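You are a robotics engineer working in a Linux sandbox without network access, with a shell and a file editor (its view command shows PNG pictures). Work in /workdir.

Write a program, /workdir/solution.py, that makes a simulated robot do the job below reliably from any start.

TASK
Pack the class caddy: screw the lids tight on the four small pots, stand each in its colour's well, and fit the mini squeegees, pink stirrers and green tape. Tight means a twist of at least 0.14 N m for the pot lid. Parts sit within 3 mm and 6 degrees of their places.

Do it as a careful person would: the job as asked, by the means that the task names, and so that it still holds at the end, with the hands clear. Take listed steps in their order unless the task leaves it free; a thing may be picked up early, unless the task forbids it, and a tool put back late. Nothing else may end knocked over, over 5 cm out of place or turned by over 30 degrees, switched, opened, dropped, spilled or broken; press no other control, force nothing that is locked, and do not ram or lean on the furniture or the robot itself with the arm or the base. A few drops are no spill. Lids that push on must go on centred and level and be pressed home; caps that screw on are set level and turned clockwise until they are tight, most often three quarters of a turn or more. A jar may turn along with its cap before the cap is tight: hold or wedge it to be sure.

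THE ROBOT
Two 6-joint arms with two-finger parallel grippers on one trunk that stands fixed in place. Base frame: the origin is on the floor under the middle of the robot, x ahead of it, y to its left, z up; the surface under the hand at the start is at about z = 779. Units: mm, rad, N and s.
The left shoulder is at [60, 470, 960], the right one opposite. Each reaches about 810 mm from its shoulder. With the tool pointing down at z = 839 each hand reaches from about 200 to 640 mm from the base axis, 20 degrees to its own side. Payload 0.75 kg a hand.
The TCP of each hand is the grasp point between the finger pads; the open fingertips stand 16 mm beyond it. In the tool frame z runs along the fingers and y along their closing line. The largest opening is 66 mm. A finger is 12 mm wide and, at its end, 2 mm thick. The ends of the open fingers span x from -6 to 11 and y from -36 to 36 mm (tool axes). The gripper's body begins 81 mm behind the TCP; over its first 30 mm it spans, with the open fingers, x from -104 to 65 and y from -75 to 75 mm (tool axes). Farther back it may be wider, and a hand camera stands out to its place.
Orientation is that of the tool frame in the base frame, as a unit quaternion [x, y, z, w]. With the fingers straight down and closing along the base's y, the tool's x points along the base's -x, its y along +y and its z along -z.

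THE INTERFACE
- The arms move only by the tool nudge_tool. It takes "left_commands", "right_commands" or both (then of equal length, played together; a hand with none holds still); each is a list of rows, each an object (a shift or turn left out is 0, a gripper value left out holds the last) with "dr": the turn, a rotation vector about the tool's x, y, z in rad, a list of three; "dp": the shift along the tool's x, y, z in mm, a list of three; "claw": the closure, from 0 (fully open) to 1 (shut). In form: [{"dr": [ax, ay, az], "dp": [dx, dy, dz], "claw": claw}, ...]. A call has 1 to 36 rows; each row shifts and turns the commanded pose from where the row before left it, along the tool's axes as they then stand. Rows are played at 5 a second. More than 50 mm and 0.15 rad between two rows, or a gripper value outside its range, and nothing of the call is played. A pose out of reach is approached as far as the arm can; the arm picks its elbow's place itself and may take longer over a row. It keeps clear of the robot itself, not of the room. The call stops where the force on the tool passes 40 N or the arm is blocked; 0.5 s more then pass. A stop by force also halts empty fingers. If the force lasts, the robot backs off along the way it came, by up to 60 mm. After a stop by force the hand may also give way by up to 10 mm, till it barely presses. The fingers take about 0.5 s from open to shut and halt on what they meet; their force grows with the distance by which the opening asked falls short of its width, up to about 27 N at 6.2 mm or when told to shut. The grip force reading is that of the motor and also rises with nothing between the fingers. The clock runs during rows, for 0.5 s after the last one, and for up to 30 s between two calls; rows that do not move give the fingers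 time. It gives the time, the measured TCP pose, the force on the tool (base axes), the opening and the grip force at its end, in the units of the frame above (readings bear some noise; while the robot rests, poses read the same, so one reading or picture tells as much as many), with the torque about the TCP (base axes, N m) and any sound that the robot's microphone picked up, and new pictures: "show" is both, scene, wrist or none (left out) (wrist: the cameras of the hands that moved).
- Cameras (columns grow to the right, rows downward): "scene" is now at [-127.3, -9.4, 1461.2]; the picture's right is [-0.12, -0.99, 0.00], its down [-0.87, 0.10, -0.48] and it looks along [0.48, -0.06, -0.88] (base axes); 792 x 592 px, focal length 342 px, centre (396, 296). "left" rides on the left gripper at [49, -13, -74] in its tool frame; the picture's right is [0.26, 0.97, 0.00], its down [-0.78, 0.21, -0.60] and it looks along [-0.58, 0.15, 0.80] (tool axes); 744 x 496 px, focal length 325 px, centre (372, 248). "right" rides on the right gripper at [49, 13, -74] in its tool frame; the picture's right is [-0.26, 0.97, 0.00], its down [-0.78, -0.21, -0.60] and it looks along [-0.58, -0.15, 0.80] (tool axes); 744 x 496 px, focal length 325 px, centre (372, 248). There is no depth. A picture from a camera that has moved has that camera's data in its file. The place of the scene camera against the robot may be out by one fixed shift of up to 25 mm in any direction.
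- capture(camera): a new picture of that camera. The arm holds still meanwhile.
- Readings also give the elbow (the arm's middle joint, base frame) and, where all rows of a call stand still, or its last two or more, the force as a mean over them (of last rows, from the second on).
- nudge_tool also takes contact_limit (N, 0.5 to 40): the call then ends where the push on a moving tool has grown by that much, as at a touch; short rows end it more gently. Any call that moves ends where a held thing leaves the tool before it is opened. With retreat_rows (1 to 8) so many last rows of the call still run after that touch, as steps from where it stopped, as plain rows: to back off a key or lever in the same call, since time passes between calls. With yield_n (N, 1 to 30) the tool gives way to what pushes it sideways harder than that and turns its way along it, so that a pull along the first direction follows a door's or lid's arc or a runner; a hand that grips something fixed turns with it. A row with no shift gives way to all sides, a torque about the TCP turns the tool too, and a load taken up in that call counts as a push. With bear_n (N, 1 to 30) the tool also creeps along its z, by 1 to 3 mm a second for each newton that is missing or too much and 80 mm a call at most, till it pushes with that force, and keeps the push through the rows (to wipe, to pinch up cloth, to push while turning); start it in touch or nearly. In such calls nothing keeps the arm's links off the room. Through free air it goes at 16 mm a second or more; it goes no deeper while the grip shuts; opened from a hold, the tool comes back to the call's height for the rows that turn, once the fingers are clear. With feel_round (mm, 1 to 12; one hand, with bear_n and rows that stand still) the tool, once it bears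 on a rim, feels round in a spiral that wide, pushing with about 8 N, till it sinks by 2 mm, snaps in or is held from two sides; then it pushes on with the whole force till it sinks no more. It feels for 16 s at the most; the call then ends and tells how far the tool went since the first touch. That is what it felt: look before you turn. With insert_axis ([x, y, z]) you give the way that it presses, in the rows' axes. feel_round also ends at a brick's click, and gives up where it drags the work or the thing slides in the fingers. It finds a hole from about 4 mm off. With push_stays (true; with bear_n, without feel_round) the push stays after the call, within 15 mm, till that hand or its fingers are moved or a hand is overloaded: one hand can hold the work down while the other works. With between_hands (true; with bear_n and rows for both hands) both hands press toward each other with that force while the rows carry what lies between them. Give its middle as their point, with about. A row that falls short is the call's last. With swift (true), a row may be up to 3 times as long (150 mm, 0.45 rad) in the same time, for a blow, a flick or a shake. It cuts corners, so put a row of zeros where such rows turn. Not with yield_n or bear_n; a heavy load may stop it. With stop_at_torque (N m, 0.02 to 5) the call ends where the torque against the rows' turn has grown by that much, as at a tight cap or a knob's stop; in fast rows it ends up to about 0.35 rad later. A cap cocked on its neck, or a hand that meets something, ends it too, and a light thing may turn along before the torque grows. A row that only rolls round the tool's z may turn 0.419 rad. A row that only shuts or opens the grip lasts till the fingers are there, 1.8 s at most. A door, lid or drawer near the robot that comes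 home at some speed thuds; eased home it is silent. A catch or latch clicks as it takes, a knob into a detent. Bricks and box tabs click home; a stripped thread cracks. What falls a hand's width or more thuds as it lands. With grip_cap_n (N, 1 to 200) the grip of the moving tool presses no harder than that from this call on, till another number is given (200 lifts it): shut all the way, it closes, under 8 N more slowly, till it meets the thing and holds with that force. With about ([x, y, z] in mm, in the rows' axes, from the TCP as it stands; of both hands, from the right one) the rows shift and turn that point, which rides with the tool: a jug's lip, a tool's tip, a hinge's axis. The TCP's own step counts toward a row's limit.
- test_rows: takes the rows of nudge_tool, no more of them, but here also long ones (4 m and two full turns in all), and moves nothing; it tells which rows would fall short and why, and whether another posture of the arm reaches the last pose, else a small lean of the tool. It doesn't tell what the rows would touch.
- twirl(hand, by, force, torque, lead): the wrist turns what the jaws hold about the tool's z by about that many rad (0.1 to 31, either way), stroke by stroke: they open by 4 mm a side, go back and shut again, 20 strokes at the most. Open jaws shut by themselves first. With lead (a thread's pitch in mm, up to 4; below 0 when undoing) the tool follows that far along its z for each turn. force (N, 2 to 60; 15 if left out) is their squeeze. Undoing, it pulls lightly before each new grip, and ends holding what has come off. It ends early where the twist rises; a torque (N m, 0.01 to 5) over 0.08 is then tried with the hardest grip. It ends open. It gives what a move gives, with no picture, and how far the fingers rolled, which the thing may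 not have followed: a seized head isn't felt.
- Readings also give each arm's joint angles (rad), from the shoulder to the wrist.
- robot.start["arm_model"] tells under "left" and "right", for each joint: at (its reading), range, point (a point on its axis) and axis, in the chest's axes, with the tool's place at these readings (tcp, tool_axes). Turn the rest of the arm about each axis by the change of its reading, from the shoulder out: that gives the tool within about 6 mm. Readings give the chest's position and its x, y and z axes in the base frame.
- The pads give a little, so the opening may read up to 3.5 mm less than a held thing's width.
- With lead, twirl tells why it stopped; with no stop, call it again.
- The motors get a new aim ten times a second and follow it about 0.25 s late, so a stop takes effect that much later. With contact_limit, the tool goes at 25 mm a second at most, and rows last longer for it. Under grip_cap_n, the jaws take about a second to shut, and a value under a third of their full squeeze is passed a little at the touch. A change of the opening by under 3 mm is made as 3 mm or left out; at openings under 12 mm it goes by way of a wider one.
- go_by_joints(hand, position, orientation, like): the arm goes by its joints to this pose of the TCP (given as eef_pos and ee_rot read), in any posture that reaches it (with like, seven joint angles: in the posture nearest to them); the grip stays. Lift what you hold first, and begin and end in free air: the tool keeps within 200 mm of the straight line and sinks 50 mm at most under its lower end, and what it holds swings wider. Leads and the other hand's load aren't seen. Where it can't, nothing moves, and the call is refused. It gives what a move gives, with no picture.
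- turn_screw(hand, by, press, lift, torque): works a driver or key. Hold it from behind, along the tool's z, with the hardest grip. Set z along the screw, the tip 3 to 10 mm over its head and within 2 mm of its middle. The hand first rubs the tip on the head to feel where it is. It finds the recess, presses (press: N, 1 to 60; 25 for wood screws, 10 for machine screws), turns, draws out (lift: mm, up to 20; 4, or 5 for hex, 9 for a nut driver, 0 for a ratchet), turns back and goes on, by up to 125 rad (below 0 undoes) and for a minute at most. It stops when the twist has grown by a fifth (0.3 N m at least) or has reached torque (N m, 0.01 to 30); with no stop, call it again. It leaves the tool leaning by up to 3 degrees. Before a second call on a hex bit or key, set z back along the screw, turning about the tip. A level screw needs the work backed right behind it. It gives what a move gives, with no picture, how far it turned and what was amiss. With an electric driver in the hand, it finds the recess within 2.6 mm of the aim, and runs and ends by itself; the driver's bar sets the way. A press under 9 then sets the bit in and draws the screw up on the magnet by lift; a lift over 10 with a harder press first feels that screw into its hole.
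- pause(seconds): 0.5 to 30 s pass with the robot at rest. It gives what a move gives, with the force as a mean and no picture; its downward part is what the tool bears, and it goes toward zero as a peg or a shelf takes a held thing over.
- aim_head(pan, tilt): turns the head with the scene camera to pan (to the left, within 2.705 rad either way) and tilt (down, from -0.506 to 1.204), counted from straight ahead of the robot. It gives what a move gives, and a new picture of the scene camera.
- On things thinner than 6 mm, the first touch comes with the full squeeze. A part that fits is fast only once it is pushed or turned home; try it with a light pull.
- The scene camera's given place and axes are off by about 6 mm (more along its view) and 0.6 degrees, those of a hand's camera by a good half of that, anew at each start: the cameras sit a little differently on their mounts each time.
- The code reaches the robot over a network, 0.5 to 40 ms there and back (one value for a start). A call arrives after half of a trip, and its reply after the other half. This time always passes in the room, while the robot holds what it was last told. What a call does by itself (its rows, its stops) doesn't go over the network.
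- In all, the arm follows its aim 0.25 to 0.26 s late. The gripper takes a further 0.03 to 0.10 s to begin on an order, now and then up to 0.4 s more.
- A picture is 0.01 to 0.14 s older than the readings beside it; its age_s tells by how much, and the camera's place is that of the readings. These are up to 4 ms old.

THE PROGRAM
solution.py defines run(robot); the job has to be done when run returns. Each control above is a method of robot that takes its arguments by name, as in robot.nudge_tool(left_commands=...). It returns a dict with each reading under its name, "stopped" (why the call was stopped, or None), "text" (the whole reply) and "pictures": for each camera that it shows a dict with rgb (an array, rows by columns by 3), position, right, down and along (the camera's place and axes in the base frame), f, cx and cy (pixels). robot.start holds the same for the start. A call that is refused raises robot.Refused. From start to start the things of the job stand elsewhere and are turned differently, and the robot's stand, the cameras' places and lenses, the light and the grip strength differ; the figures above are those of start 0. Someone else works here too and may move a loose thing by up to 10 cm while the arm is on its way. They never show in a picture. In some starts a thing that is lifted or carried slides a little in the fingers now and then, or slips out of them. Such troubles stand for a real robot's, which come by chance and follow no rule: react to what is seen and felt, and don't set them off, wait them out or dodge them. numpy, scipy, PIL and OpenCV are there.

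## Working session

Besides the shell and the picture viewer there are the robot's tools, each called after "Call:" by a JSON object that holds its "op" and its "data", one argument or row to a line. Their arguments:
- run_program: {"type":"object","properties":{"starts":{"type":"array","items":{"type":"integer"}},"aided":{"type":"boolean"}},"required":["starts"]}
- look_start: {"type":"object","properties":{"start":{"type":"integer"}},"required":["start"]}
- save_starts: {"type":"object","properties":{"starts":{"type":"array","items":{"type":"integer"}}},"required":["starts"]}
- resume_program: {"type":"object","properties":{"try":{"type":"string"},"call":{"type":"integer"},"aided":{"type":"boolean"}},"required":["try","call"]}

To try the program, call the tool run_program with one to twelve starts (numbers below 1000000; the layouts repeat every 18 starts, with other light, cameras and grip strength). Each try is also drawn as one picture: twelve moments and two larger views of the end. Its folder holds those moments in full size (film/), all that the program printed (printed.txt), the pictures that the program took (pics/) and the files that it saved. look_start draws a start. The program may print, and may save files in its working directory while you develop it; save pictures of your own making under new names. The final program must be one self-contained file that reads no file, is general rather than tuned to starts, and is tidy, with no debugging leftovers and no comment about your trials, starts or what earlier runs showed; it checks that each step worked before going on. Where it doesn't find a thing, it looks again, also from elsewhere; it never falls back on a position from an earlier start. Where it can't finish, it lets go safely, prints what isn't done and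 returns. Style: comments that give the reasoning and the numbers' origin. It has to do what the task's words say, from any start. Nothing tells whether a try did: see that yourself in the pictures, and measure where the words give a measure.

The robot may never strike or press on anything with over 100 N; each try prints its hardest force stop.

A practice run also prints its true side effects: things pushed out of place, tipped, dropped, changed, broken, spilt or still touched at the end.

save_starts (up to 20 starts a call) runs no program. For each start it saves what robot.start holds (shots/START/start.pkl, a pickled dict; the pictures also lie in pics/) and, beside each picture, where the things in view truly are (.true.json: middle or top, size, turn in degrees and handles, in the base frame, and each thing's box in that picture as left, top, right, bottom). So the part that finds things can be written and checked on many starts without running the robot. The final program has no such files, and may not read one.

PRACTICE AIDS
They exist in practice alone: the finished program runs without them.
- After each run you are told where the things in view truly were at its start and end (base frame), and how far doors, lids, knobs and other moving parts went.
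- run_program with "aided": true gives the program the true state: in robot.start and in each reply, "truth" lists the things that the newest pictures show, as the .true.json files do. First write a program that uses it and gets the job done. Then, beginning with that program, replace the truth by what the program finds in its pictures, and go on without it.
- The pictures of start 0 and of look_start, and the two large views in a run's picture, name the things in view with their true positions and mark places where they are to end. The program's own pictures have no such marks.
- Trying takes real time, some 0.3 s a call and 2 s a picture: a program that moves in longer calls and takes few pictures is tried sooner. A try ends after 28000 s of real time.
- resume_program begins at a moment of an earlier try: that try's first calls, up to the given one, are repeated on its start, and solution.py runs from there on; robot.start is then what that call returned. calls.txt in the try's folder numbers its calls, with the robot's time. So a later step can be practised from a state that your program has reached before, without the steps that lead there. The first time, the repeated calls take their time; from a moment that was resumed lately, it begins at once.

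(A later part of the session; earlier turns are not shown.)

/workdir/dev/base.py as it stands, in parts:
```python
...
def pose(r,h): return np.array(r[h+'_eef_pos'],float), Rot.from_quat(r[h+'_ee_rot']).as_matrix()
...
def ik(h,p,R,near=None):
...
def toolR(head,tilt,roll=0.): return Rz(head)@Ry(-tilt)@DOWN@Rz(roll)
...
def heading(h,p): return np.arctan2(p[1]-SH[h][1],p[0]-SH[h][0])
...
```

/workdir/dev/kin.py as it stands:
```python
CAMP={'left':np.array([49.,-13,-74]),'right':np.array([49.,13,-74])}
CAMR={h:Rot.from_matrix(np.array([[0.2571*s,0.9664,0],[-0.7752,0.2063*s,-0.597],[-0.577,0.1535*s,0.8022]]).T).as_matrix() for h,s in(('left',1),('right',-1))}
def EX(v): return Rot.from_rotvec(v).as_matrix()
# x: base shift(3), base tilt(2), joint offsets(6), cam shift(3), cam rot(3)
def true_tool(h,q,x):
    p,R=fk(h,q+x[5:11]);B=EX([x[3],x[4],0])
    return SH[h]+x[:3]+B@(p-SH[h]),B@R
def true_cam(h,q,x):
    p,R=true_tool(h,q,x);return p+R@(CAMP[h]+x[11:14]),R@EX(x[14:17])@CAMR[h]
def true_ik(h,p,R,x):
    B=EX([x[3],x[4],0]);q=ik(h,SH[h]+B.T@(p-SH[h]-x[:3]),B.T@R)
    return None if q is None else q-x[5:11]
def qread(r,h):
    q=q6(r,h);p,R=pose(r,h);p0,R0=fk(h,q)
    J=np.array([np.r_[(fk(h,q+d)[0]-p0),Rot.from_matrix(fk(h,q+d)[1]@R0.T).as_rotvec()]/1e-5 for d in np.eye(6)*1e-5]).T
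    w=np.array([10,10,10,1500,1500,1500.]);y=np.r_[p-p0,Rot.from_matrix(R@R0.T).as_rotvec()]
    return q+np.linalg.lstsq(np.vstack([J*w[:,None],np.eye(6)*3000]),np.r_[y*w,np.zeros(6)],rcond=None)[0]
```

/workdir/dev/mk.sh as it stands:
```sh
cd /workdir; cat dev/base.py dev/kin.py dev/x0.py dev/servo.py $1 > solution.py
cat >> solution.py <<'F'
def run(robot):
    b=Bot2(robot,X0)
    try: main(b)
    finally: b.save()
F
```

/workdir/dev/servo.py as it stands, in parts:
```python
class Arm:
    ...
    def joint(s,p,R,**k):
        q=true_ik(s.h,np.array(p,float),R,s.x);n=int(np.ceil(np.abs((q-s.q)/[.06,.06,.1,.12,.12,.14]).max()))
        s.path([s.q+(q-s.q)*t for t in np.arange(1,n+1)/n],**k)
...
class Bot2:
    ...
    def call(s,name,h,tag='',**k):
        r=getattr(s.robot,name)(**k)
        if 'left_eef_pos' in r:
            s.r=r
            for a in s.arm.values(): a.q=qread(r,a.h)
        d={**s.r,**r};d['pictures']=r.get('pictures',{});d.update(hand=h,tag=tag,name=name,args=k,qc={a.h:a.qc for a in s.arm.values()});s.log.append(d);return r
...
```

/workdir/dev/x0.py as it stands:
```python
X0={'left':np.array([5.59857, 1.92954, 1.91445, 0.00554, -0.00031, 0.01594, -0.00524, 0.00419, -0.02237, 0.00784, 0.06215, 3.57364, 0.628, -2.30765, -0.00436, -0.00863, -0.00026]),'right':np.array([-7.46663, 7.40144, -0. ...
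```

```bash
cd /workdir && cat dev/cal.py dev/all.py dev/mont.py; cat /tmp/ba3.py; cat shots/0/pics/*scene*.true.json | head -150
```

```text
exec(open('/workdir/dev/base.py').read())
import cv2
from scipy.ndimage import map_coordinates
from scipy.optimize import least_squares
G0=dict(wu0=-90,wu1=-30,wu2=30,wu3=90,wv=-30,ro=28,s0=-97,s1=-48,sv=37,sl=37,sw=6,t0=68,t1=103,tl=9.5,tw=5.5,L=250,W=125)
def rect(cu,cv,l,w,step,marg=1.):
    P=[];N=[]
    for (ax,half,oh) in ((0,l/2,w/2),(1,w/2,l/2)):
        t=np.linspace(-half+marg,half-marg,step[ax])
        for sg in(-1,1):
            p=np.zeros((len(t),3));p[:,ax]=t;p[:,1-ax]=sg*oh;p+= [cu,cv,0];n=np.zeros_like(p);n[:,1-ax]=sg
            P.append(p);N.append(n)
    return np.vstack(P),np.vstack(N)
def model(g):
    P=[];N=[];K=[]
    a=np.linspace(0,2*np.pi,48,endpoint=False);n=np.stack([np.cos(a),np.sin(a),0*a],1)
    for i in range(4):
        P.append(n*g['ro']+[g['wu%d'%i],g['wv'],0]);N.append(n);K+=[i]*48
    for k in('s0','s1'):
        p,n=rect(g[k],g['sv'],g['sl'],g['sw'],(12,3),1.5);P.append(p);N.append(n);K+=[4]*len(p)
    for k in('t0','t1'):
        p,n=rect(g[k],g['sv'],g['tl'],g['tw'],(4,3),1.5);P.append(p);N.append(n);K+=[4]*len(p)
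    p,n=rect(0,0,g['L'],g['W'],(40,20),4);P.append(p);N.append(n);K+=[5]*len(p)
    return np.vstack(P),np.vstack(N),np.array(K)
def camof(pic): return np.array(pic['position'],float),Rot.from_matrix(np.array([pic['right'],pic['down'],pic['along']]).T).as_matrix()
def proj(P,c,Rc,f,cx,cy):
    X=(P-c)@Rc; return X[...,:2]/np.maximum(X[...,2:],1e-3)*f+[cx,cy]
def samp(img,xy):
    xy=xy.astype(np.float32); sh=xy.shape[:-1]
    xy=xy.reshape(-1,sh[-1],2)
    return cv2.remap(img,xy[...,0],xy[...,1],cv2.INTER_LINEAR,borderMode=cv2.BORDER_REPLICATE).reshape(sh+img.shape[2:])
def feats(rgb):
    x=np.log(cv2.GaussianBlur(rgb.astype(np.float32),(0,0),0.6)+12)
    return x
# log-colour step from the wood to each feature
DIR=np.array([[-0.15,-0.9,-0.3],[0.3,0.55,0.1],[0.3,0.6,1.1],[-0.3,0.3,1.1],[-1,-1,-0.8],[0,0,0]]);DIR[:5]/=np.linalg.norm(DIR[:5],axis=1)[:,None]
def fmask(rgb):
    m=(rgb.max(2)<85).astype(np.uint8); m=cv2.morphologyEx(m,cv2.MORPH_OPEN,np.ones((9,9)))
    m[:140]=0
    n,l,st,_=cv2.connectedComponentsWithStats(m); m=np.isin(l,[i for i in range(1,n) if st[i,4]>5000]).astype(np.uint8)
    return cv2.dilate(m,np.ones((13,13)))
def pert(c,Rc,x): return c+x[:3],Rot.from_rotvec(x[3:]).as_matrix()@Rc
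def measure(F,M,Pw,Nw,K,c,Rc,I,rng):
    uv=proj(Pw,c,Rc,*I); T=np.cross(Nw,[0,0,1]); t=proj(Pw+0.1*T,c,Rc,*I)-uv; t/=np.linalg.norm(t,axis=1)[:,None]+1e-9
    n=np.stack([t[:,1],-t[:,0]],1); n*=np.sign(((proj(Pw+0.1*Nw,c,Rc,*I)-uv)*n).sum(1))[:,None]
    s=np.arange(-rng-1,rng+1.01,0.5); pr=samp(F,uv[:,None]+s[None,:,None]*n[:,None])
    g=pr[:,:-2]-pr[:,2:]
    sc=np.where((K==5)[:,None],np.linalg.norm(g,axis=2),(g*DIR[K][:,None]).sum(2))
    j=np.argmax(sc[:,1:-1],1)+1;i=np.arange(len(j)); a,b,cc=sc[i,j-1],sc[i,j],sc[i,j+1]
    off=s[1:-1][j]+0.5*np.clip(0.5*(a-cc)/np.minimum(a-2*b+cc,-1e-6),-1,1)
    e=uv+off[:,None]*n
    good=(b>0.05)&(b>=a)&(b>=cc)&(e[:,0]>3)&(e[:,0]<740)&(e[:,1]>3)&(e[:,1]<492)&(((Pw-c)@Rc)[:,2]>10)
    good&=samp(M,e[:,None])[:,0]==0
    return good,e,n
def coarse(F,M,Pw,Nw,K,c,Rc,I):
    k=K<5;Pw=Pw[k];Nw=Nw[k];K=K[k]
    Fb=cv2.GaussianBlur(F,(0,0),1.5);best=(-1e9,)
    for roll in np.radians([-4,-2,0,2,4]):
      for dz in (-8,0,8):
        Rr=Rc@Rz(roll)
        R0=Rr
        for ax in np.radians(np.arange(-7,7.1,0.5)):
            Rs=R0@Rx(ax)@np.array([Ry(a) for a in np.radians(np.arange(-7,7.1,0.5))])
            cc=c+[0,0,dz]
            ui=proj((Pw-2.2*Nw)[None],cc,Rs,*I);uo=proj((Pw+2.2*Nw)[None],cc,Rs,*I)
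            v=(ui[...,0]>0)&(ui[...,0]<743)&(ui[...,1]>0)&(ui[...,1]<495)&(samp(M,ui)==0)
            sc=(np.clip(((samp(Fb,ui)-samp(Fb,uo))*DIR[K]).sum(-1),-0.4,0.4)*v).sum(1)
            j=np.argmax(sc)
            if sc[j]>best[0]: best=(sc[j],cc,Rs[j])
    return best[1:]
def refine(F,M,Pw,Nw,K,c,Rc,I,rngs=(8,6,4,3,2,2)):
    for rg in rngs:
        good,e,n=measure(F,M,Pw,Nw,K,c,Rc,I,rg)
        if rg>3: good&=K<5
        f=lambda x:np.r_[((proj(Pw[good],*pert(c,Rc,x),*I)-e[good])*n[good]).sum(1),x[:3]/10,x[3:]/0.1]
        s=least_squares(f,np.zeros(6),loss='cauchy',f_scale=rg/5,x_scale=[1,1,1,.01,.01,.01]);c,Rc=pert(c,Rc,s.x)
    return c,Rc,good,e,n,s.fun[:-6]
for f in ('cal','kin','x0'): exec(open(f'/workdir/dev/{f}.py').read())
I0=(325.3,371.5,247.5)
def rectify(rgb,c,Rc,o,eu,ev,ur,vr,sc,grid=10):
    u,v=np.meshgrid(np.arange(*ur,1/sc),np.arange(*vr,1/sc))
    P=np.array(o,float)+u[...,None]*np.array(eu)+v[...,None]*np.array(ev)
    m=proj(P,c,Rc,*I0).astype(np.float32);im=cv2.remap(rgb,m[...,0],m[...,1],cv2.INTER_CUBIC)[...,::-1].copy()
    return im
def grid(im,ur,vr,sc,g=10):
    ov=im.copy()
    for u in range(int(np.ceil(ur[0]/g))*g,int(ur[1]),g):
        x=int(round((u-ur[0])*sc));ov[:,x]=(0,255,0) if u else (0,0,255);cv2.putText(ov,str(u),(x+2,12),0,0.4,(255,255,0),1)
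    for v in range(int(np.ceil(vr[0]/g))*g,int(vr[1]),g):
        y=int(round((v-vr[0])*sc));ov[y]=(0,255,0) if v else (0,0,255);cv2.putText(ov,str(v),(2,y-2),0,0.4,(255,255,0),1)
    return cv2.addWeighted(im,0.45,ov,0.55,0)
import pickle,numpy as np,cv2,sys
run,tags,cols,sc=sys.argv[1],sys.argv[2].split(','),int(sys.argv[3]),float(sys.argv[4])
crop=eval(sys.argv[5]) if len(sys.argv)>5 else None
log=pickle.load(open(run+'/log.pkl','rb'))
T=[]
for i,r in enumerate(log):
    if r['tag'] in tags or str(i) in tags:
        for c,p in r['pictures'].items():
            im=p['rgb'][:496,:744]
            if crop: im=im[crop[1]:crop[3],crop[0]:crop[2]]
            t=cv2.resize(im,None,fx=sc,fy=sc,interpolation=cv2.INTER_AREA if sc<1 else cv2.INTER_CUBIC)[...,::-1].copy(); cv2.putText(t,f"{i} {r['tag']}",(5,t.shape[0]-5),0,0.5,(0,255,0),1); T.append(t)
while len(T)%cols: T.append(T[0]*0)
cv2.imwrite('/tmp/ov.png',np.vstack([np.hstack(T[i:i+cols]) for i in range(0,len(T),cols)]))
exec(open('/workdir/dev/cal.py').read());exec(open('/workdir/dev/kin.py').read())
log=pickle.load(open('/workdir/runs/004_start0/log.pkl','rb'))
V=pickle.load(open('/tmp/V2.pkl','rb'))
G1=dict(wu0=-90,wu1=-30,wu2=30,wu3=90,wv=-28,ro=28,s0=-95,s1=-45,sv=38,sl=37,sw=5.7,t0=68,t1=103,tl=8.5,tw=4.5,L=250,W=125)
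Rw=Rz(np.radians(-97));ow=np.array([438,44,803.])
I0=np.array([325.3,371.5,247.5]);P,N,K=model(G1);Pw=P@Rw.T+ow
obs=[]
for i,c,Rc in V:
    h=log[i]['hand']
    rgb=log[i]['pictures'][h]['rgb'];F=cv2.GaussianBlur(rgb.astype(np.float32),(0,0),0.6)/120
    obs.append((h,qread(log[i],h))+measure(F,fmask(rgb),Pw,N@Rw.T,K,c,Rc,{'left':[326.4,371.9,250.3],'right':[323,372.4,247.1]}[h],3))
S=np.r_[8,8,8,.01,.01,[.05]*6,2,2,2,[.005]*3]
def f(z):
    X={'left':z[:17]*S,'right':z[17:]*S}
    return np.concatenate([((proj(Pw[gd],*true_cam(h,q,X[h]),*I0)-e[gd])*n[gd]).sum(1) for h,q,gd,e,n in obs]+[z*1.0])
z=least_squares(f,np.zeros(34),loss='soft_l1',max_nfev=15).x
s=least_squares(f,z,loss='cauchy',f_scale=0.5,max_nfev=25)
print(np.median(np.abs(s.fun)))
X={'left':s.x[:17]*S,'right':s.x[17:]*S}
for h in X: print(h,X[h][:3],np.degrees(X[h][3:11]),X[h][11:14],np.degrees(X[h][14:]))
open('/workdir/dev/x0.py','w').write('X0={'+','.join(f"'{h}':np.array({np.round(X[h],5).tolist()})" for h in X)+'}\n')
{"time_s": 0.0, "things": [{"name": "class caddy", "centre": [438.0, 44.0, 800.0], "size": [250.0, 125.0, 42.0], "yaw": -97.0, "tilt": 0, "foot_top_z": [779.0, 821.0], "box": [294, 209, 399, 255]}, {"name": "red paste pot", "centre": [280.0, 167.0, 797.0], "size": [44.0, 44.0, 36.0], "yaw": 171.0, "tilt": 0, "foot_top_z": [779.0, 815.0], "box": [285, 278, 308, 302]}, {"name": "yellow paste pot", "centre": [415.0, 285.0, 797.0], "size": [44.0, 44.0, 36.0], "yaw": -96.0, "tilt": 0, "foot_top_z": [779.0, 815.0], "box": [237, 235, 261, 258]}, {"name": "white paste pot", "centre": [312.0, 288.0, 797.0], "size": [44.0, 44.0, 36.0], "yaw": -155.0, "tilt": 0, "foot_top_z": [779.0, 815.0], "box": [231, 271, 255, 294]}, {"name": "blue paste pot", "centre": [489.0, 253.0, 797.0], "size": [44.0, 44.0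, 36.0], "yaw": -1.0, "tilt": 0, "foot_top_z": [779.0, 815.0], "box": [254, 211, 275, 233]}, {"name": "mini squeegee", "centre": [400.0, -193.0, 810.0], "size": [36.0, 9.0, 52.0], "yaw": -100.0, "tilt": 0, "foot_top_z": [784.0, 836.0], "box": [438, 222, 455, 233]}, {"name": "paddle stirrer", "centre": [390.0, -249.0, 826.0], "size": [16.0, 4.0, 85.0], "yaw": -100.0, "tilt": 0, "foot_top_z": [784.0, 869.0], "box": [468, 215, 477, 234]}, {"name": "mini squeegee", "centre": [449.0, -202.0, 810.0], "size": [36.0, 9.0, 52.0], "yaw": -100.0, "tilt": 0, "foot_top_z": [784.0, 836.0], "box": [439, 207, 455, 217]}, {"name": "paddle stirrer", "centre": [439.0, -258.0, 826.0], "size": [16.0, 4.0, 85.0], "yaw": -100.0, "tilt": 0, "foot_top_z": [784.0, 869.0], "box": [467, 199, 477, 218]}, {"name": "green tape roll", "centre": [266.0, -225.0, 786.0], "size": [41.0, 41.0, 15.0], "yaw": -122.0, "tilt": 0, "foot_top_z": [779.0, 794.0], "box": [460, 272, 479, 291]}, {"name": "pot lid", "centre": [281.0, 90.0, 785.0], "size": [46.0, 46.0, 12.0], "yaw": -164.0, "tilt": 0, "foot_top_z": [779.0, 791.0], "box": [321, 279, 342, 299]}, {"name": "pot lid", "centre": [219.0, -5.0, 785.0], "size": [46.0, 46.0, 12.0], "yaw": -126.0, "tilt": 0, "foot_top_z": [779.0, 791.0], "box": [364, 299, 386, 317]}, {"name": "pot lid", "centre": [235.0, 234.0, 785.0], "size": [46.0, 46.0, 12.0], "yaw": 173.0, "tilt": 0, "foot_top_z": [779.0, 791.0], "box": [255, 303, 278, 324]}, {"name": "pot lid", "centre": [279.0, -95.0, 785.0], "size": [46.0, 46.0, 12.0], "yaw": -61.0, "tilt": 0, "foot_top_z": [779.0, 791.0], "box": [402, 273, 422, 292]}, {"name": "drying block", "centre": [421.0, -221.0, 793.0], "size": [104.0, 90.0, 29.0], "yaw": -100.0, "tilt": 0, "foot_top_z": [779.0, 808.0], "box": [433, 209, 478, 247]},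 {"name": "backing sheet", "centre": [672.0, 110.0, 779.0], "corners": [[822.0, -120.0, 779.0], [822.0, 340.0, 779.0], [522.0, 340.0, 779.0], [522.0, -120.0, 779.0]], "top_z": 779.0, "own_corners": [[522.0, 340.0, 779.0], [522.0, -120.0, 779.0], [822.0, -120.0, 779.0], [822.0, 340.0, 779.0]], "lies_open": 1.0, "box": [234, 134, 410, 220]}]}
```

View /workdir/start0/pics/000_scene.png

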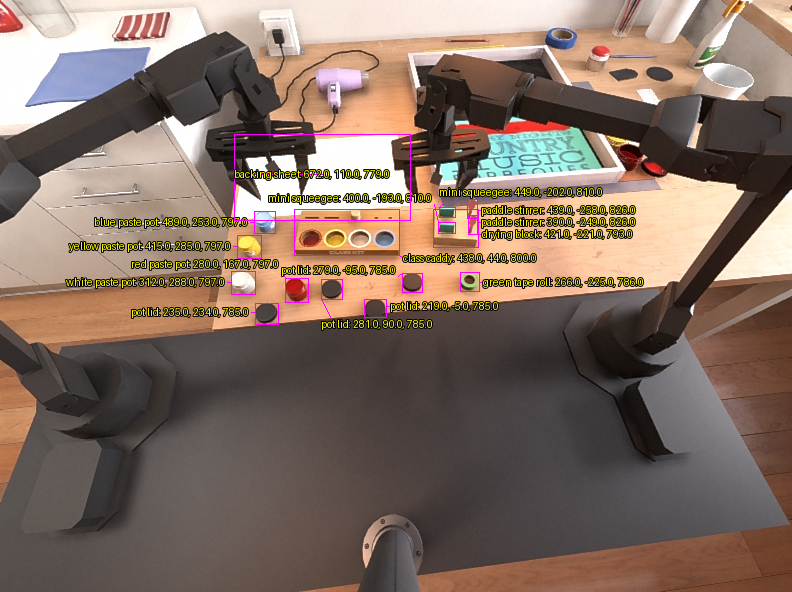

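```bash
cd /workdir && sed -n '/^def main/,$p' solution.py; cat /tmp/pl.py; head -c 3000 runs/007_start0/printed.txt; python3 -c "
import pickle
log=pickle.load(open('runs/007_start0/log.pkl','rb'))
print(len(log)); print(log[10]['text'])
"
```

```text
def main(b):
    L,R=b.arm['left'],b.arm['right']
    L.joint([330,400,1050],toolR(heading('left',[330,400]),0))
    R.joint([540,-60,930],toolR(0,0.7))
    q0=R.qc.copy()
    def rep(tag): print(tag,'cmd',np.round((R.qc-q0)*1000,1),'q',np.round((R.q-q0)*1000,1),'F',b.r['right_force'])
    rep('start')
    for k in range(2):
        b.call('pause','right',seconds=1.0);rep('pause')
    for j,st,n in((0,1.5,6),(1,3,10),(2,3,8),(3,4,5),(4,4,5),(5,4,5)):
        print('joint',j)
        for k in list(range(1,n+1))+list(range(n-1,-n-1,-1))+list(range(-n+1,1)):
            q=q0.copy();q[j]+=k*st/1000;R.send([q],extra=[{}]);rep('')
def run(robot):
    b=Bot2(robot,X0)
    try: main(b)
    finally: b.save()
exec(open('/workdir/dev/all.py').read())
import sys
log=pickle.load(open(sys.argv[1]+'/log.pkl','rb'));h=sys.argv[2];i0=int(sys.argv[3])
Q=np.array([qread(r,h) for r in log[i0:]]);C=np.array([r['qc'][h] for r in log[i0:]])
C=np.vstack([C[1:],C[-1:]])
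im=np.full((6*170,1500,3),255,np.uint8);sx=1480/len(Q)
for j in range(6):
    cv2.line(im,(0,j*170+85),(1500,j*170+85),(200,200,200))
    for k in (-20,-10,10,20): cv2.line(im,(0,int(j*170+85-k*2.5)),(1500,int(j*170+85-k*2.5)),(235,235,235))
    for A,col in((C,(255,0,0)),(Q,(0,0,255))):
        pts=np.c_[np.arange(len(A))*sx+10,j*170+85-(A[:,j]-C[0,j])*2500].astype(np.int32);cv2.polylines(im,[pts],False,col)
cv2.imwrite('/tmp/a.png',im)
start cmd [0. 0. 0. 0. 0. 0.] q [-0.9  0.5 -3.2 10.5  7.9 -8.6] F [-9.4, -10.2, 0.9]
pause cmd [0. 0. 0. 0. 0. 0.] q [-1.   1.7 -4.2 10.1  6.3 -8.6] F [-11.0, -11.8, -0.2]
pause cmd [0. 0. 0. 0. 0. 0.] q [-1.   1.7 -4.6 10.1  6.  -8.6] F [-9.6, -10.8, 0.9]
joint 0
 cmd [1.5 0.  0.  0.  0.  0. ] q [-1.   2.2 -5.9 10.2  6.4 -8.7] F [-9.2, -10.8, 0.1]
 cmd [3. 0. 0. 0. 0. 0.] q [-1.2  2.2 -6.2 10.1  6.3 -8.7] F [-9.0, -8.6, 0.2]
 cmd [4.5 0.  0.  0.  0.  0. ] q [ 0.8  2.3 -6.3  8.4  5.7 -7.7] F [-5.4, -6.1, 0.1]
 cmd [6. 0. 0. 0. 0. 0.] q [ 3.6  2.6 -6.9  8.2  6.  -5.5] F [-8.9, -10.8, -0.2]
 cmd [7.5 0.  0.  0.  0.  0. ] q [ 5.3  3.3 -8.2  6.4  6.5 -1.5] F [-9.4, -9.9, 0.3]
 cmd [9. 0. 0. 0. 0. 0.] q [ 5.6  3.9 -8.2  6.4  1.3 -1.5] F [-1.6, -1.1, 2.1]
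 cmd [7.5 0.  0.  0.  0.  0. ] q [ 5.6  3.5 -6.8  6.4  0.8 -3.4] F [-1.0, -0.7, 2.3]
 cmd [6. 0. 0. 0. 0. 0.] q [ 5.5  3.6 -6.7  6.5 -1.  -5.4] F [5.7, 6.5, 2.8]
 cmd [4.5 0.  0.  0.  0.  0. ] q [ 4.2  3.8 -6.5  6.8 -2.3 -5.5] F [4.3, 5.6, 3.1]
 cmd [3. 0. 0. 0. 0. 0.] q [ 4.2  3.9 -4.5  6.6 -2.3 -5.5] F [6.2, 7.2, 1.8]
 cmd [1.5 0.  0.  0.  0.  0. ] q [ 4.   4.  -4.4  1.5  6.1 -1.5] F [0.4, 0.7, 1.6]
 cmd [0. 0. 0. 0. 0. 0.] q [ 2.4  3.9 -4.4  1.7  6.  -1.5] F [-1.7, -2.7, 0.9]
 cmd [-1.5  0.   0.   0.   0.   0. ] q [ 1.   4.  -4.3  1.8  6.1 -3.4] F [-1.1, -0.8, 1.0]
 cmd [-3.  0.  0.  0.  0.  0.] q [ 1.   4.  -4.6  2.   4.5 -3.2] F [3.9, 5.9, 2.8]
 cmd [-4.5  0.   0.   0.   0.   0. ] q [-1.7  4.3 -4.4  1.6  2.9 -5.3] F [3.0, 2.8, 1.7]
 cmd [-6.  0.  0.  0.  0.  0.] q [-4.9  4.6 -8.1  8.6 11.8 -7.4] F [-12.3, -13.2, -1.7]
 cmd [-7.5  0.   0.   0.   0.   0. ] q [-5.9  4.9 -8.6  8.7 11.6 -7.6] F [-6.9, -7.1, -0.2]
 cmd [-9.  0.  0.  0.  0.  0.] q [-7.   4.7 -8.6 10.1 12.  -8.5] F [-6.4, -6.9, -0.3]
 cmd [-7.5  0.   0.   0.   0.   0. ] q [-7.1  4.6 -8.8 10.3 11.7 -8.5] F [-7.1, -8.0, 0.4]
 cmd [-6.  0.  0.  0.  0.  0.] q [ -7.1   5.2 -10.   10.4  12.1  -8.5] F [-9.1, -10.0, -0.9]
 cmd [-4.5  0.   0.   0.   0.   0. ] q [ -7.1   5.1 -10.1  10.4  12.2  -8.5] F [-3.3, -4.1, -0.8]
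 cmd [-3.  0.  0.  0.  0.  0.] q [ -6.6   5.1 -10.2  10.1  13.  -10.9] F [-3.0, -3.4, 0.9]
 cmd [-1.5  0.   0.   0.   0.   0. ] q [ -4.1   5.1 -10.3  10.4  12.8 -10.8] F [1.3, 1.5, 1.4]
 cmd [0. 0. 0. 0. 0. 0.] q [ -1.5   4.9 -10.   10.3  12.1 -10.6] F [0.3, -0.3, 0.6]
joint 1
 cmd [0. 3. 0. 0. 0. 0.] q [-1.5  5.  -9.9 10.4 12.3 -7.4] F [0.6, 1.5, 2.0]
 cmd [0. 6. 0. 0. 0. 0.] q [-1.2  5.3 -8.2  8.5  4.7 -5.4] F [4.7, 4.2, 2.7]
 cmd [0. 9. 0. 0. 0. 0.] q [-1.4  6.  -2.9  5.7 -1.1 -0.3] F [4.3, 5.5, 3.7]
 cmd [ 0. 12.  0.  0.  0.  0.] q [-1.2  5.7 -1.4  5.5 -1.6 -0.5] F [-1.6, -2.7, 2.1]
 cmd [ 0. 15.  0.  0.  0.  0.] q [-1.1 12.4 -1.2  5.5  6.1 -1.6] F [-10.6, -12.5, -0.2]
 cmd [ 0. 18.  0.  0.  0.  0.] q [-1.3 15.2 -3.2  5.3  6.5 -0.7] F [-7.1, -7.2, 1.0]
 cmd [ 0. 21.  0.  0.  0.  0.] q [-1.1 15.8 -3.1  3.5  6.5  1.4] F [-4.9, -5.3, 2.3]
 cmd [ 0. 24.  0.  0.  0.  0.] q [-0.8 17.4 -3.1  6.6  5.9 -8.2] F [-3.7, -3.8, 2.9]
 cmd [ 0160
time: 15.6
left_eef_pos: [324.6, 396.8, 1049.7]
left_ee_rot: [0.149, 0.989, -0.023, 0.009]
left_force: [5.5, -1.8, 1.5]
left_ft_torque: [0.1, 0.15, 0.01]
left_width: 66.0
left_grip_force: 0.1
left_joint angles: [0.237, -0.293, 0.0, 1.915, 0.044, 1.499, -0.065]
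left_elbow: [30.9, 477.0, 1263.8]
right_eef_pos: [544.6, -66.3, 921.0]
right_ee_rot: [0.009, 0.951, 0.019, 0.309]
right_force: [-1.0, -0.7, 2.3]
right_ft_torque: [-0.07, 0.05, -0.05]
right_width: 66.0
right_grip_force: 0.1
right_joint angles: [0.826, 0.744, 0.0, 1.023, -0.524, 0.965, 1.056]
right_elbow: [227.0, -288.9, 1141.1]
right joints allow a turn about the tool's z of: [1.92, -4.014]
chest position: [-0.1, 0.1, 960.0]
chest axes: [[1.0, 0.0, 0.0], [0.0, 1.0, 0.0], [0.0, 0.0, 1.0]]
head pan, tilt: [-0.117, 1.068]
```

```bash
cd /workdir && cat > /tmp/e1.py <<'F'
def main(b):
    L,R=b.arm['left'],b.arm['right']
    R.joint([330,-400,1050],toolR(heading('right',[330,-400]),0))
    L.joint([400,150,900],toolR(heading('left',[400,150]),0))
    def rep(tag):
        p,Rr=pose(b.r,'left');print(tag,'t',b.r['time'],'e',p-L.cmd[0],np.round(Rot.from_matrix(Rr@L.cmd[1].T).as_rotvec()*1000,1),'q',np.round((L.q-ik('left',*L.cmd))*1000,1),'F',b.r['left_force'],b.r['left_ft_torque'])
    rep('start')
    def go(rows,tag,**k):
        b.call('nudge_tool','left',left_commands=rows,**k);rep(tag)
    for k in range(6): go([{}],'zero')
    for k in range(6): go([{'dp':[0,0,.02*(-1)**k]}],'tiny')
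    for k in range(6): go([{'dp':[0,0,-.5]},{'dp':[0,0,.5]}],'half')
    for k in range(6): go([{'dp':[0,0,-5]},{},{'dp':[0,0,5]}],'five')
    for k in range(6): go([{'dp':[0,0,-30]},{},{'dp':[0,0,15]},{'dp':[0,0,10]},{'dp':[0,0,5]}],'30')
    for k in range(6): go([{'dp':[0,0,-30]},{}]+[{'dp':[0,0,1.5]}]*20,'30slow')
    for k in range(6): go([{'dp':[0,0,-15]},{}]+[{'dp':[0,0,1.5]}]*10,'15cl',contact_limit=30)
    for k in range(20): go([{'dp':[.5,0,0]}],'x')
    for k in range(20): go([{'dp':[-.5,0,0]}],'-x')
F
python3 - <<'F'
import re
s=open('/tmp/e1.py').read()
s=s.replace("b.call('nudge_tool','left',left_commands=rows,**k);rep(tag)","b.call('nudge_tool','left',left_commands=rows,**k);L.cmd=(L.cmd[0]+L.cmd[1]@sum(np.array(r.get('dp',[0,0,0]),float) for r in rows),L.cmd[1]);rep(tag)")
open('/tmp/e1.py','w').write(s)
F
sh dev/mk.sh /tmp/e1.py
```

```text
(no output)
```

Call:
{"op": "run_program", "data": {
  "starts": [0],
  "aided": true
}}

```text
start 0: the program ran to its end; ended at 116 s after 84 calls; force stops 0; side effects: none; picture: runs/008_start0/film.png
truly, at the start (base frame, mm): class caddy middle [438.0, 44.0, 800.0], turned -97.0 degrees; red paste pot middle [280.0, 167.0, 797.0], turned 171.0 degrees; yellow paste pot middle [415.0, 285.0, 797.0], turned -96.0 degrees; white paste pot middle [312.0, 288.0, 797.0], turned -155.0 degrees; blue paste pot middle [489.0, 253.0, 797.0], turned -1.0 degrees; mini squeegee middle [400.0, -193.0, 810.0], turned -100.0 degrees; paddle stirrer middle [390.0, -249.0, 826.0], turned -100.0 degrees; mini squeegee middle [449.0, -202.0, 810.0], turned -100.0 degrees; paddle stirrer middle [439.0, -258.0, 826.0], turned -100.0 degrees; green tape roll middle [266.0, -225.0, 786.0], turned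 -122.0 degrees; pot lid middle [281.0, 90.0, 785.0], turned -164.0 degrees; pot lid middle [219.0, -5.0, 785.0], turned -126.0 degrees; pot lid middle [235.0, 234.0, 785.0], turned 173.0 degrees; pot lid middle [279.0, -95.0, 785.0], turned -61.0 degrees; drying block middle [421.0, -221.0, 793.0], turned -100.0 degrees; backing sheet middle [672.0, 110.0, 779.0], its own corners [[522.0, 340.0, 779.0], [522.0, -120.0, 779.0], [822.0, -120.0, 779.0], [822.0, 340.0, 779.0]], 100% lying open
truly, at the end (base frame, mm): class caddy middle [438.0, 44.0, 800.0], turned -97.0 degrees; red paste pot middle [280.0, 167.0, 797.0], turned 171.0 degrees; yellow paste pot middle [415.0, 285.0, 797.0], turned -96.0 degrees; white paste pot middle [312.0, 288.0, 797.0], turned -155.0 degrees; blue paste pot middle [489.0, 253.0, 797.0], turned -1.0 degrees; mini squeegee middle [400.0, -193.0, 810.0], turned -100.0 degrees; paddle stirrer middle [390.0, -249.0, 826.0], turned -100.0 degrees; mini squeegee middle [449.0, -202.0, 810.0], turned -100.0 degrees; paddle stirrer middle [439.0, -258.0, 826.0], turned -100.0 degrees; green tape roll middle [266.0, -225.0, 786.0], turned -122.0 degrees; pot lid middle [281.0, 90.0, 785.0], turned -164.0 degrees; pot lid middle [219.0, -5.0, 785.0], turned -126.0 degrees; pot lid middle [235.0, 234.0, 785.0], turned 173.0 degrees; pot lid middle [279.0, -95.0, 785.0], turned -61.0 degrees; backing sheet middle [672.0, 110.0, 779.0], its own corners [[522.0, 340.0, 779.0], [522.0, -120.0, 779.0], [822.0, -120.0, 779.0], [822.0, 340.0, 779.0]], 100% lying open; drying block middle [421.0, -221.0, 793.0], turned -100.0 degrees
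, 0.21, -0.02]
-x t 101.9 e [-0.07 -0.8  -6.42] [ 7.1 14.5  3.2] q [ -0.7  20.2 -10.3   4.3   7.4   0.5] F [11.5, -10.6, -2.6] [0.16, 0.16, -0.01]
-x t 102.7 e [-0.52 -0.35 -6.42] [ 7.1 14.5  3.2] q [-0.7 18.5 -7.1  4.3  5.1  0.4] F [8.5, -8.0, -1.9] [0.1, 0.04, 0.04]
-x t 103.4 e [-0.87  0.01 -6.32] [ 7.1 14.5  3.2] q [-0.8 16.8 -4.6  4.3  4.1  0.3] F [8.9, -7.1, -1.9] [0.09, 0.07, -0.03]
-x t 104.2 e [-1.22  0.37 -6.13] [ 7.1 14.5  3.2] q [-0.8 15.  -2.1  4.4  3.2  0.3] F [1.8, -2.9, -3.7] [-0.09, -0.1, 0.0]
-x t 105.0 e [-1.37  0.82 -6.03] [ 7.1 14.5  3.2] q [-1.2 13.4  0.3  4.2  2.2  0.1] F [3.2, -2.2, -3.5] [-0.06, -0.12, -0.04]
-x t 105.7 e [-1.72  1.08 -5.83] [ 6.3 12.7  3.2] q [-1.3 11.5  2.7  4.4  1.  -1.6] F [-1.4, 0.9, -3.6] [-0.05, -0.07, 0.01]
-x t 106.5 e [-1.77  0.94 -5.43] [ 6.3 12.7  3.2] q [-1.1  9.5  3.5  4.5  1.6 -1.6] F [-3.8, 2.8, -4.2] [-0.18, -0.2, -0.01]
-x t 107.2 e [-2.02  1.19 -5.13] [ 6.3 12.7  3.2] q [-1.2  7.6  5.8  4.5  0.6 -1.7] F [-2.6, 3.0, -5.2] [-0.21, -0.2, 0.02]
-x t 108.0 e [-1.77  1.35 -4.43] [ 5.6 10.8  3.3] q [-1.5  5.9  6.4  4.3 -0.3 -1.8] F [-4.9, 4.5, -3.7] [-0.21, -0.24, 0.02]
-x t 108.7 e [-1.72  1.21 -3.53] [2.9 9.8 3.3] q [-1.5  4.6  5.   4.5  0.2 -1.9] F [-6.1, 4.1, -3.1] [-0.17, -0.19, 0.0]
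-x t 109.5 e [-1.97  1.46 -3.33] [2.9 9.8 3.3] q [-1.6  3.   6.9  4.5  0.6 -2. ] F [-5.2, 4.7, -2.2] [-0.16, -0.23, 0.01]
-x t 110.2 e [-1.52  1.22 -2.13] [2.2 7.9 3.3] q [-1.7  1.1  5.8  4.4  1.3 -2.1] F [-6.2, 5.8, -3.1] [-0.19, -0.22, 0.02]
-x t 111.0 e [-1.77  1.48 -2.03] [2.2 7.9 3.3] q [-1.8 -0.   7.2  4.4  0.7 -2.2] F [-5.5, 5.1, -2.5] [-0.16, -0.2, 0.02]
-x t 111.7 e [-1.53  1.23 -0.74] [0.3 8.7 0.7] q [-1.7 -1.7  5.5  4.5  2.6 -2.7] F [-6.5, 6.4, -2.6] [-0.14, -0.2, -0.01]
-x t 112.5 e [-1.18  1.09  0.16] [-1.3  5.   0.8] q [-1.8 -3.5  5.1  4.2  1.6 -2.8] F [-8.3, 7.5, -1.8] [-0.16, -0.17, 0.02]
-x t 113.2 e [-1.43  0.95  1.26] [-1.3  5.   0.8] q [-1.5 -5.   3.8  4.4  4.6 -2.8] F [-7.5, 8.2, -1.8] [-0.16, -0.19, 0.01]
-x t 114.0 e [-1.68  1.2   1.36] [-1.3  5.   0.8] q [-1.5 -6.4  5.7  4.4  3.7 -2.9] F [-9.1, 7.5, -2.2] [-0.18, -0.24, 0.02]
-x t 114.7 e [-0.73  0.76  1.96] [-2.   3.1  0.8] q [-1.6 -6.3  3.7  4.   2.6 -2.9] F [-10.4, 8.8, -1.1] [-0.15, -0.17, 0.02]
-x t 115.5 e [-0.98  1.01  2.06] [-2.   3.1  0.8] q [-2.  -7.   4.8  4.2  2.  -3.1] F [-9.7, 8.8, -1.4] [-0.18, -0.2, -0.04]
-x t 116.3 e [-0.93  1.07  1.86] [-4.7  2.1  0.9] q [-1.8 -7.4  4.9  4.2  2.2 -3.1] F [-9.1, 8.8, -0.9] [-0.16, -0.2, -0.01]
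```

```bash
cd /workdir && head -66 runs/008_start0/printed.txt
```

```text
start t 5.3 e [ 0.27 -1.43  5.56] [-8.5 -7.1  3.6] q [ 0.8 -9.2 -4.9  2.2  5.   2.1] F [1.6, -1.4, 3.5] [0.25, 0.1, -0.02]
zero t 6.1 e [ 0.17 -1.33  5.36] [-8.5 -7.1  3.6] q [ 0.8 -9.1 -4.6  2.2  5.   2.1] F [0.6, -0.5, 3.8] [0.19, 0.02, 0.0]
zero t 6.8 e [ 0.17 -1.33  5.16] [-6.9 -3.4  3.6] q [ 0.7 -8.6 -4.5  2.5  5.4  2.1] F [-0.5, 0.2, 2.9] [0.19, 0.05, -0.05]
zero t 7.6 e [-0.03 -1.13  5.16] [-6.9 -3.4  3.6] q [ 0.7 -8.4 -4.4  2.5  5.7  2.1] F [-0.8, 0.7, 3.9] [0.2, 0.01, -0.02]
zero t 8.3 e [-0.13 -1.03  5.06] [-6.9 -3.4  3.6] q [ 0.7 -8.3 -4.2  2.4  5.7  2.1] F [0.3, -0.1, 3.3] [0.14, 0.02, 0.03]
zero t 9.1 e [-0.13 -1.03  4.86] [-6.9 -3.4  3.6] q [ 0.7 -8.2 -3.7  2.4  4.2  2.1] F [-0.3, 0.4, 3.2] [0.13, 0.01, -0.02]
zero t 9.8 e [-0.23 -0.93  4.66] [-6.9 -3.4  3.6] q [ 0.7 -8.5 -2.4  2.4  3.7  2.1] F [-1.1, -0.2, 2.3] [0.15, 0.03, -0.02]
tiny t 10.6 e [-0.23 -1.13  4.48] [-6.9 -3.4  3.6] q [ 0.9 -8.2 -2.5  2.5  3.6  2.1] F [-0.4, 0.6, 2.2] [0.16, -0.01, 0.0]
tiny t 11.3 e [-0.33 -1.13  4.36] [-6.9 -3.4  3.6] q [ 1.  -8.1 -2.3  2.6  3.5  2.1] F [-1.0, 1.3, 2.4] [0.1, 0.02, -0.01]
tiny t 12.1 e [-0.33 -1.03  4.18] [-6.9 -3.4  3.6] q [ 0.9 -7.9 -2.2  2.5  3.6  2.1] F [-0.6, 0.4, 2.6] [0.11, 0.0, -0.05]
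tiny t 12.8 e [-0.43 -1.03  4.06] [-6.9 -3.4  3.6] q [ 1.  -7.8 -2.1  2.6  3.5  2.1] F [-1.0, 0.6, 2.6] [0.11, 0.04, -0.02]
tiny t 13.6 e [-0.43 -1.03  3.98] [-6.9 -3.4  3.6] q [ 1.  -7.7 -2.1  2.6  3.5  2.1] F [0.0, 0.6, 2.5] [0.1, 0.02, -0.02]
tiny t 14.3 e [-0.33 -0.93  3.96] [-6.2 -1.6  3.5] q [ 0.8 -7.5 -2.   2.6  3.7  2.1] F [-0.8, 0.4, 2.8] [0.08, 0.05, -0.04]
half t 15.2 e [-0.43 -0.93  3.76] [-6.2 -1.6  0.9] q [ 1.  -6.5 -2.4  2.5  3.8  0.8] F [-0.7, 0.9, 4.1] [0.2, 0.11, -0.02]
half t 16.2 e [-0.43 -0.83  3.56] [-6.2 -1.6  0.9] q [ 0.9 -6.8 -1.1  2.5  3.2  0.8] F [-1.0, -0.6, 3.5] [0.2, 0.14, -0.04]
half t 17.1 e [-0.63 -0.73  3.26] [-6.2 -1.6  0.9] q [ 0.6 -6.5 -0.8  3.9  3.3  0.6] F [-6.1, 4.6, 0.6] [-0.01, -0.11, -0.01]
half t 18.1 e [-0.53 -0.73  3.26] [-3.6 -0.6  0.9] q [ 0.6 -5.9 -1.9  3.7  4.   0.6] F [-7.1, 4.9, 0.1] [-0.12, -0.26, -0.01]
half t 19.1 e [-0.53 -0.73  3.26] [-3.6 -0.6  0.9] q [ 0.6 -5.9 -1.9  3.7  4.   0.6] F [-5.9, 5.8, 0.9] [-0.01, -0.1, -0.01]
half t 20.0 e [-0.43 -0.83  3.26] [-3.6 -0.6  0.9] q [ 0.6 -5.  -2.6  3.7  4.   0.6] F [-6.6, 5.6, 0.5] [-0.16, -0.24, -0.02]
five t 21.1 e [-1.13 -0.03  3.36] [-0.2  2.4  0.8] q [ 0.4 -4.6 -4.1  3.5 10.9  0.6] F [-5.3, 4.1, 0.3] [0.25, 0.17, -0.04]
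five t 22.3 e [-0.93 -0.23  3.46] [-0.2  2.4  0.8] q [ 0.4 -4.6 -4.5  3.5 10.7  0.6] F [-4.7, 2.3, 1.7] [0.24, 0.16, 0.0]
five t 23.4 e [-0.43 -0.63  3.36] [-2.8  1.3  0.8] q [ 0.3 -4.3 -4.9  3.7  9.1  0.6] F [0.6, -0.2, 3.3] [0.23, 0.18, -0.05]
five t 24.6 e [-0.23 -0.83  3.26] [-3.6 -0.6  0.9] q [ 0.4 -4.2 -4.8  3.6  7.2  0.6] F [1.3, -0.9, 3.5] [0.21, 0.19, 0.0]
five t 25.7 e [-0.23 -0.83  3.16] [-3.6 -0.6  0.9] q [ 0.4 -4.1 -4.7  3.6  7.1  0.6] F [-0.1, -1.2, 2.3] [0.23, 0.16, 0.03]
five t 26.9 e [-0.43 -0.73  3.06] [-2.8  1.3  0.8] q [ 0.4 -4.  -4.4  3.7  7.5  0.6] F [-1.7, 0.7, 2.8] [0.2, 0.12, -0.06]
30 t 28.4 e [ 1.27 -2.23  6.96] [-9.6 -4.5  1. ] q [  0.3  -7.6 -12.5   3.9  10.3   0.6] F [2.3, -1.3, 4.1] [0.17, 0.21, 0.01]
30 t 30.0 e [ 1.77 -2.53  6.56] [-9.6 -4.5  1. ] q [  0.1  -4.8 -15.1   3.8  10.3   0.6] F [2.5, -2.7, 5.3] [0.23, 0.18, 0.02]
30 t 31.5 e [ 2.47 -2.53  5.86] [-9.5 -4.5  3.6] q [ -1.3  -1.8 -18.1   4.1  10.6   0.8] F [1.1, -1.1, 4.8] [0.22, 0.18, -0.02]
30 t 33.1 e [ 2.07 -2.23  6.66] [-9.5 -4.5  3.6] q [ -1.2  -5.7 -14.7   4.2  10.3   0.8] F [0.9, -1.5, 5.0] [0.21, 0.16, 0.01]
30 t 34.6 e [ 1.77 -2.03  6.86] [-9.5 -4.5  3.6] q [ -1.2  -6.7 -13.    4.2   9.5   0.8] F [1.9, -0.7, 5.2] [0.24, 0.19, 0.01]
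30 t 36.2 e [ 1.17 -1.23  6.26] [-9.5 -4.5  3.6] q [-1.5 -8.  -9.1  4.3  7.7 -0.9] F [2.3, -2.5, 4.2] [0.21, 0.17, 0.0]
30slow t 41.1 e [ 1.37 -0.73  6.56] [-9.5 -4.5  3.6] q [-2.5 -9.4 -7.6  4.2  7.5 -1.1] F [2.0, -1.6, 5.0] [0.2, 0.2, -0.03]
30slow t 46.1 e [ 2.37 -1.63  6.36] [-9.5 -4.5  3.6] q [ -2.5  -6.  -13.    4.2   9.1  -1.1] F [1.8, -2.2, 4.4] [0.2, 0.18, 0.0]
30slow t 51.0 e [ 1.87 -1.13  6.56] [-9.5 -4.5  3.6] q [ -2.6  -7.6 -11.2   4.1   9.4  -1.1] F [1.5, -1.4, 4.5] [0.23, 0.21, -0.02]
30slow t 56.0 e [ 1.57 -1.13  5.86] [-9.5 -4.5  3.6] q [-2.3 -6.6 -9.7  4.3  7.5 -1. ] F [1.4, -0.8, 4.1] [0.22, 0.19, -0.03]
30slow t 61.0 e [ 1.17 -0.73  6.76] [-9.5 -4.5  3.6] q [ -2.3 -10.2  -6.5   4.3   7.3  -1. ] F [2.3, -1.8, 3.8] [0.27, 0.18, 0.0]
30slow t 65.9 e [ 1.97 -1.43  6.36] [-9.5 -4.5  3.6] q [ -2.4  -6.4 -12.    4.2   9.2  -1. ] F [2.1, -1.7, 4.3] [0.2, 0.17, 0.0]
15cl t 69.3 e [ 1.67 -1.23  5.56] [-6.9 -3.4  3.6] q [-2.3 -6.1 -9.7  4.1  7.5 -1. ] F [1.7, -1.7, 3.8] [0.18, 0.22, 0.01]
15cl t 72.6 e [ 1.27 -0.83  5.26] [-8.  -0.8  3.5] q [-2.4 -6.3 -8.3  4.5  8.9 -1.1] F [4.5, -1.7, 4.7] [0.22, 0.19, -0.03]
15cl t 76.0 e [ 1.57 -1.13  5.36] [-8.8 -2.7  3.6] q [-2.3 -6.4 -8.4  4.4  7.  -1.1] F [2.1, -1.2, 3.3] [0.18, 0.2, -0.01]
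15cl t 79.4 e [ 1.87 -1.73  6.16] [-11.4  -3.7   3.6] q [ -2.1  -5.9 -12.6   4.7   9.1  -1. ] F [1.1, -1.1, 3.7] [0.23, 0.19, -0.01]
15cl t 82.8 e [ 1.17 -1.13  5.16] [-8.  -0.8  3.5] q [-2.  -5.6 -9.8  4.6 10.  -1. ] F [3.1, -3.4, 4.4] [0.22, 0.2, -0.04]
15cl t 86.1 e [ 1.87 -1.73  6.66] [-11.4  -3.7   3.6] q [ -2.1  -5.9 -14.1   4.7  10.6  -1. ] F [2.9, -2.7, 4.6] [0.19, 0.2, -0.03]
x t 86.9 e [ 1.92 -1.89  6.06] [-8.8 -2.7  3.6] q [ -1.9  -4.2 -14.8   4.5  10.8  -0.9] F [1.7, -2.1, 3.6] [0.22, 0.2, -0.01]
x t 87.6 e [ 2.17 -2.14  5.86] [-8.8 -2.7  3.6] q [ -1.9  -1.9 -17.1   4.5  11.7  -0.8] F [2.0, -1.8, 3.1] [0.18, 0.19, -0.01]
x t 88.4 e [ 1.72 -1.5   4.26] [-5.4  0.2  3.5] q [ -2.   -0.4 -14.    4.3  10.7  -0.8] F [3.9, -3.3, 3.6] [0.21, 0.22, 0.01]
x t 89.1 e [ 1.77 -1.55  3.96] [-5.4  0.2  3.5] q [ -2.    1.4 -16.    4.3  11.9  -0.7] F [4.8, -3.5, 3.6] [0.22, 0.18, -0.02]
x t 89.9 e [ 2.02 -1.91  3.76] [-5.4  0.2  3.5] q [ -1.9   2.9 -17.9   4.3  12.7  -0.6] F [4.8, -3.6, 2.5] [0.18, 0.18, -0.02]
x t 90.6 e [ 1.77 -1.57  2.16] [-4.6  2.1  3.5] q [ -2.    4.4 -14.7   4.3   9.7  -0.6] F [5.9, -5.7, 2.4] [0.23, 0.2, 0.01]
x t 91.4 e [ 0.43 -0.62  0.07] [-0.5  6.8  3.4] q [ -1.6   6.4 -10.6   4.4  10.   -0.5] F [7.5, -7.7, 0.6] [0.17, 0.22, 0.04]
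x t 92.1 e [ 0.68 -0.88 -0.03] [-0.5  6.8  3.4] q [ -1.6   7.5 -11.9   4.4  10.6  -0.4] F [6.8, -6.7, 2.1] [0.23, 0.2, 0.02]
x t 92.9 e [ 0.33 -0.74 -1.33] [2.2 7.9 3.3] q [ -1.3   9.2 -10.    4.3   8.2  -0.3] F [7.9, -8.4, 0.6] [0.17, 0.18, -0.04]
x t 93.7 e [ 0.58 -0.99 -1.43] [2.2 7.9 3.3] q [ -1.3   9.8 -11.3   4.3   9.   -0.2] F [7.8, -7.0, 0.7] [0.2, 0.22, -0.04]
x t 94.4 e [ 0.73 -1.15 -1.73] [2.2 7.9 3.3] q [ -1.3  11.1 -12.4   4.2   9.6  -0.1] F [8.5, -8.2, -0.2] [0.22, 0.2, -0.06]
x t 95.2 e [ 0.08 -0.51 -3.43] [ 5.6 10.8  3.3] q [-1.2 13.  -9.6  4.1  8.8 -0. ] F [9.7, -8.5, -0.6] [0.2, 0.16, -0.04]
x t 95.9 e [ 0.43 -0.86 -3.53] [ 5.6 10.8  3.3] q [ -1.2  14.7 -12.1   4.1   9.8   0.1] F [8.4, -8.7, -0.5] [0.19, 0.23, -0.02]
x t 96.7 e [ 0.88 -1.32 -3.83] [2.9 9.8 3.3] q [ -1.2  15.9 -13.    4.3   7.6   0.1] F [9.1, -7.9, -0.6] [0.24, 0.2, 0.03]
x t 97.4 e [ 0.33 -0.68 -4.93] [ 5.6 10.8  3.3] q [ -1.2  17.  -10.5   4.    6.8   0.2] F [10.3, -9.8, -1.4] [0.2, 0.21, -0.04]
x t 98.2 e [ 0.68 -0.93 -4.93] [ 5.6 10.8  3.3] q [ -1.2  18.6 -13.    3.9   7.9   0.2] F [10.2, -9.0, -1.1] [0.24, 0.2, 0.03]
x t 98.9 e [ 0.93 -1.29 -4.92] [ 5.6 10.8  3.3] q [ -1.1  19.3 -14.9   3.9   8.9   0.4] F [9.1, -9.3, -0.4] [0.19, 0.16, -0.03]
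x t 99.7 e [ 1.28 -1.65 -4.92] [ 5.6 10.8  3.3] q [ -1.   20.2 -16.    3.9   8.    0.4] F [10.1, -9.8, -1.7] [0.21, 0.19, -0.03]
x t 100.4 e [ 0.13 -1.   -6.62] [ 7.1 14.5  3.2] q [ -0.7  21.5 -11.9   4.3   7.6   0.5] F [11.7, -10.5, -2.2] [0.23, 0.14, -0.04]
x t 101.2 e [ 0.28 -1.16 -6.52] [ 7.1 14.5  3.2] q [ -0.6  22.8 -14.1   4.3   8.9   0.6] F [11.1, -10.4, -1.5] [0.19, 0.21, -0.02]
-x t 101.9 e [-0.07 -0.8  -6.42] [ 7.1 14.5  3.2] q [ -0.7  20.2 -10.3   4.3   7.4   0.5] F [11.5, -10.6, -2.6] [0.16, 0.16, -0.01]
-x t 102.7 e [-0.52 -0.35 -6.42] [ 7.1 14.5  3.2] q [-0.7 18.5 -7.1  4.3  5.1  0.4] F [8.5, -8.0, -1.9] [0.1, 0.04, 0.04]
-x t 103.4 e [-0.87  0.01 -6.32] [ 7.1 14.5  3.2] q [-0.8 16.8 -4.6  4.3  4.1  0.3] F [8.9, -7.1, -1.9] [0.09, 0.07, -0.03]
```

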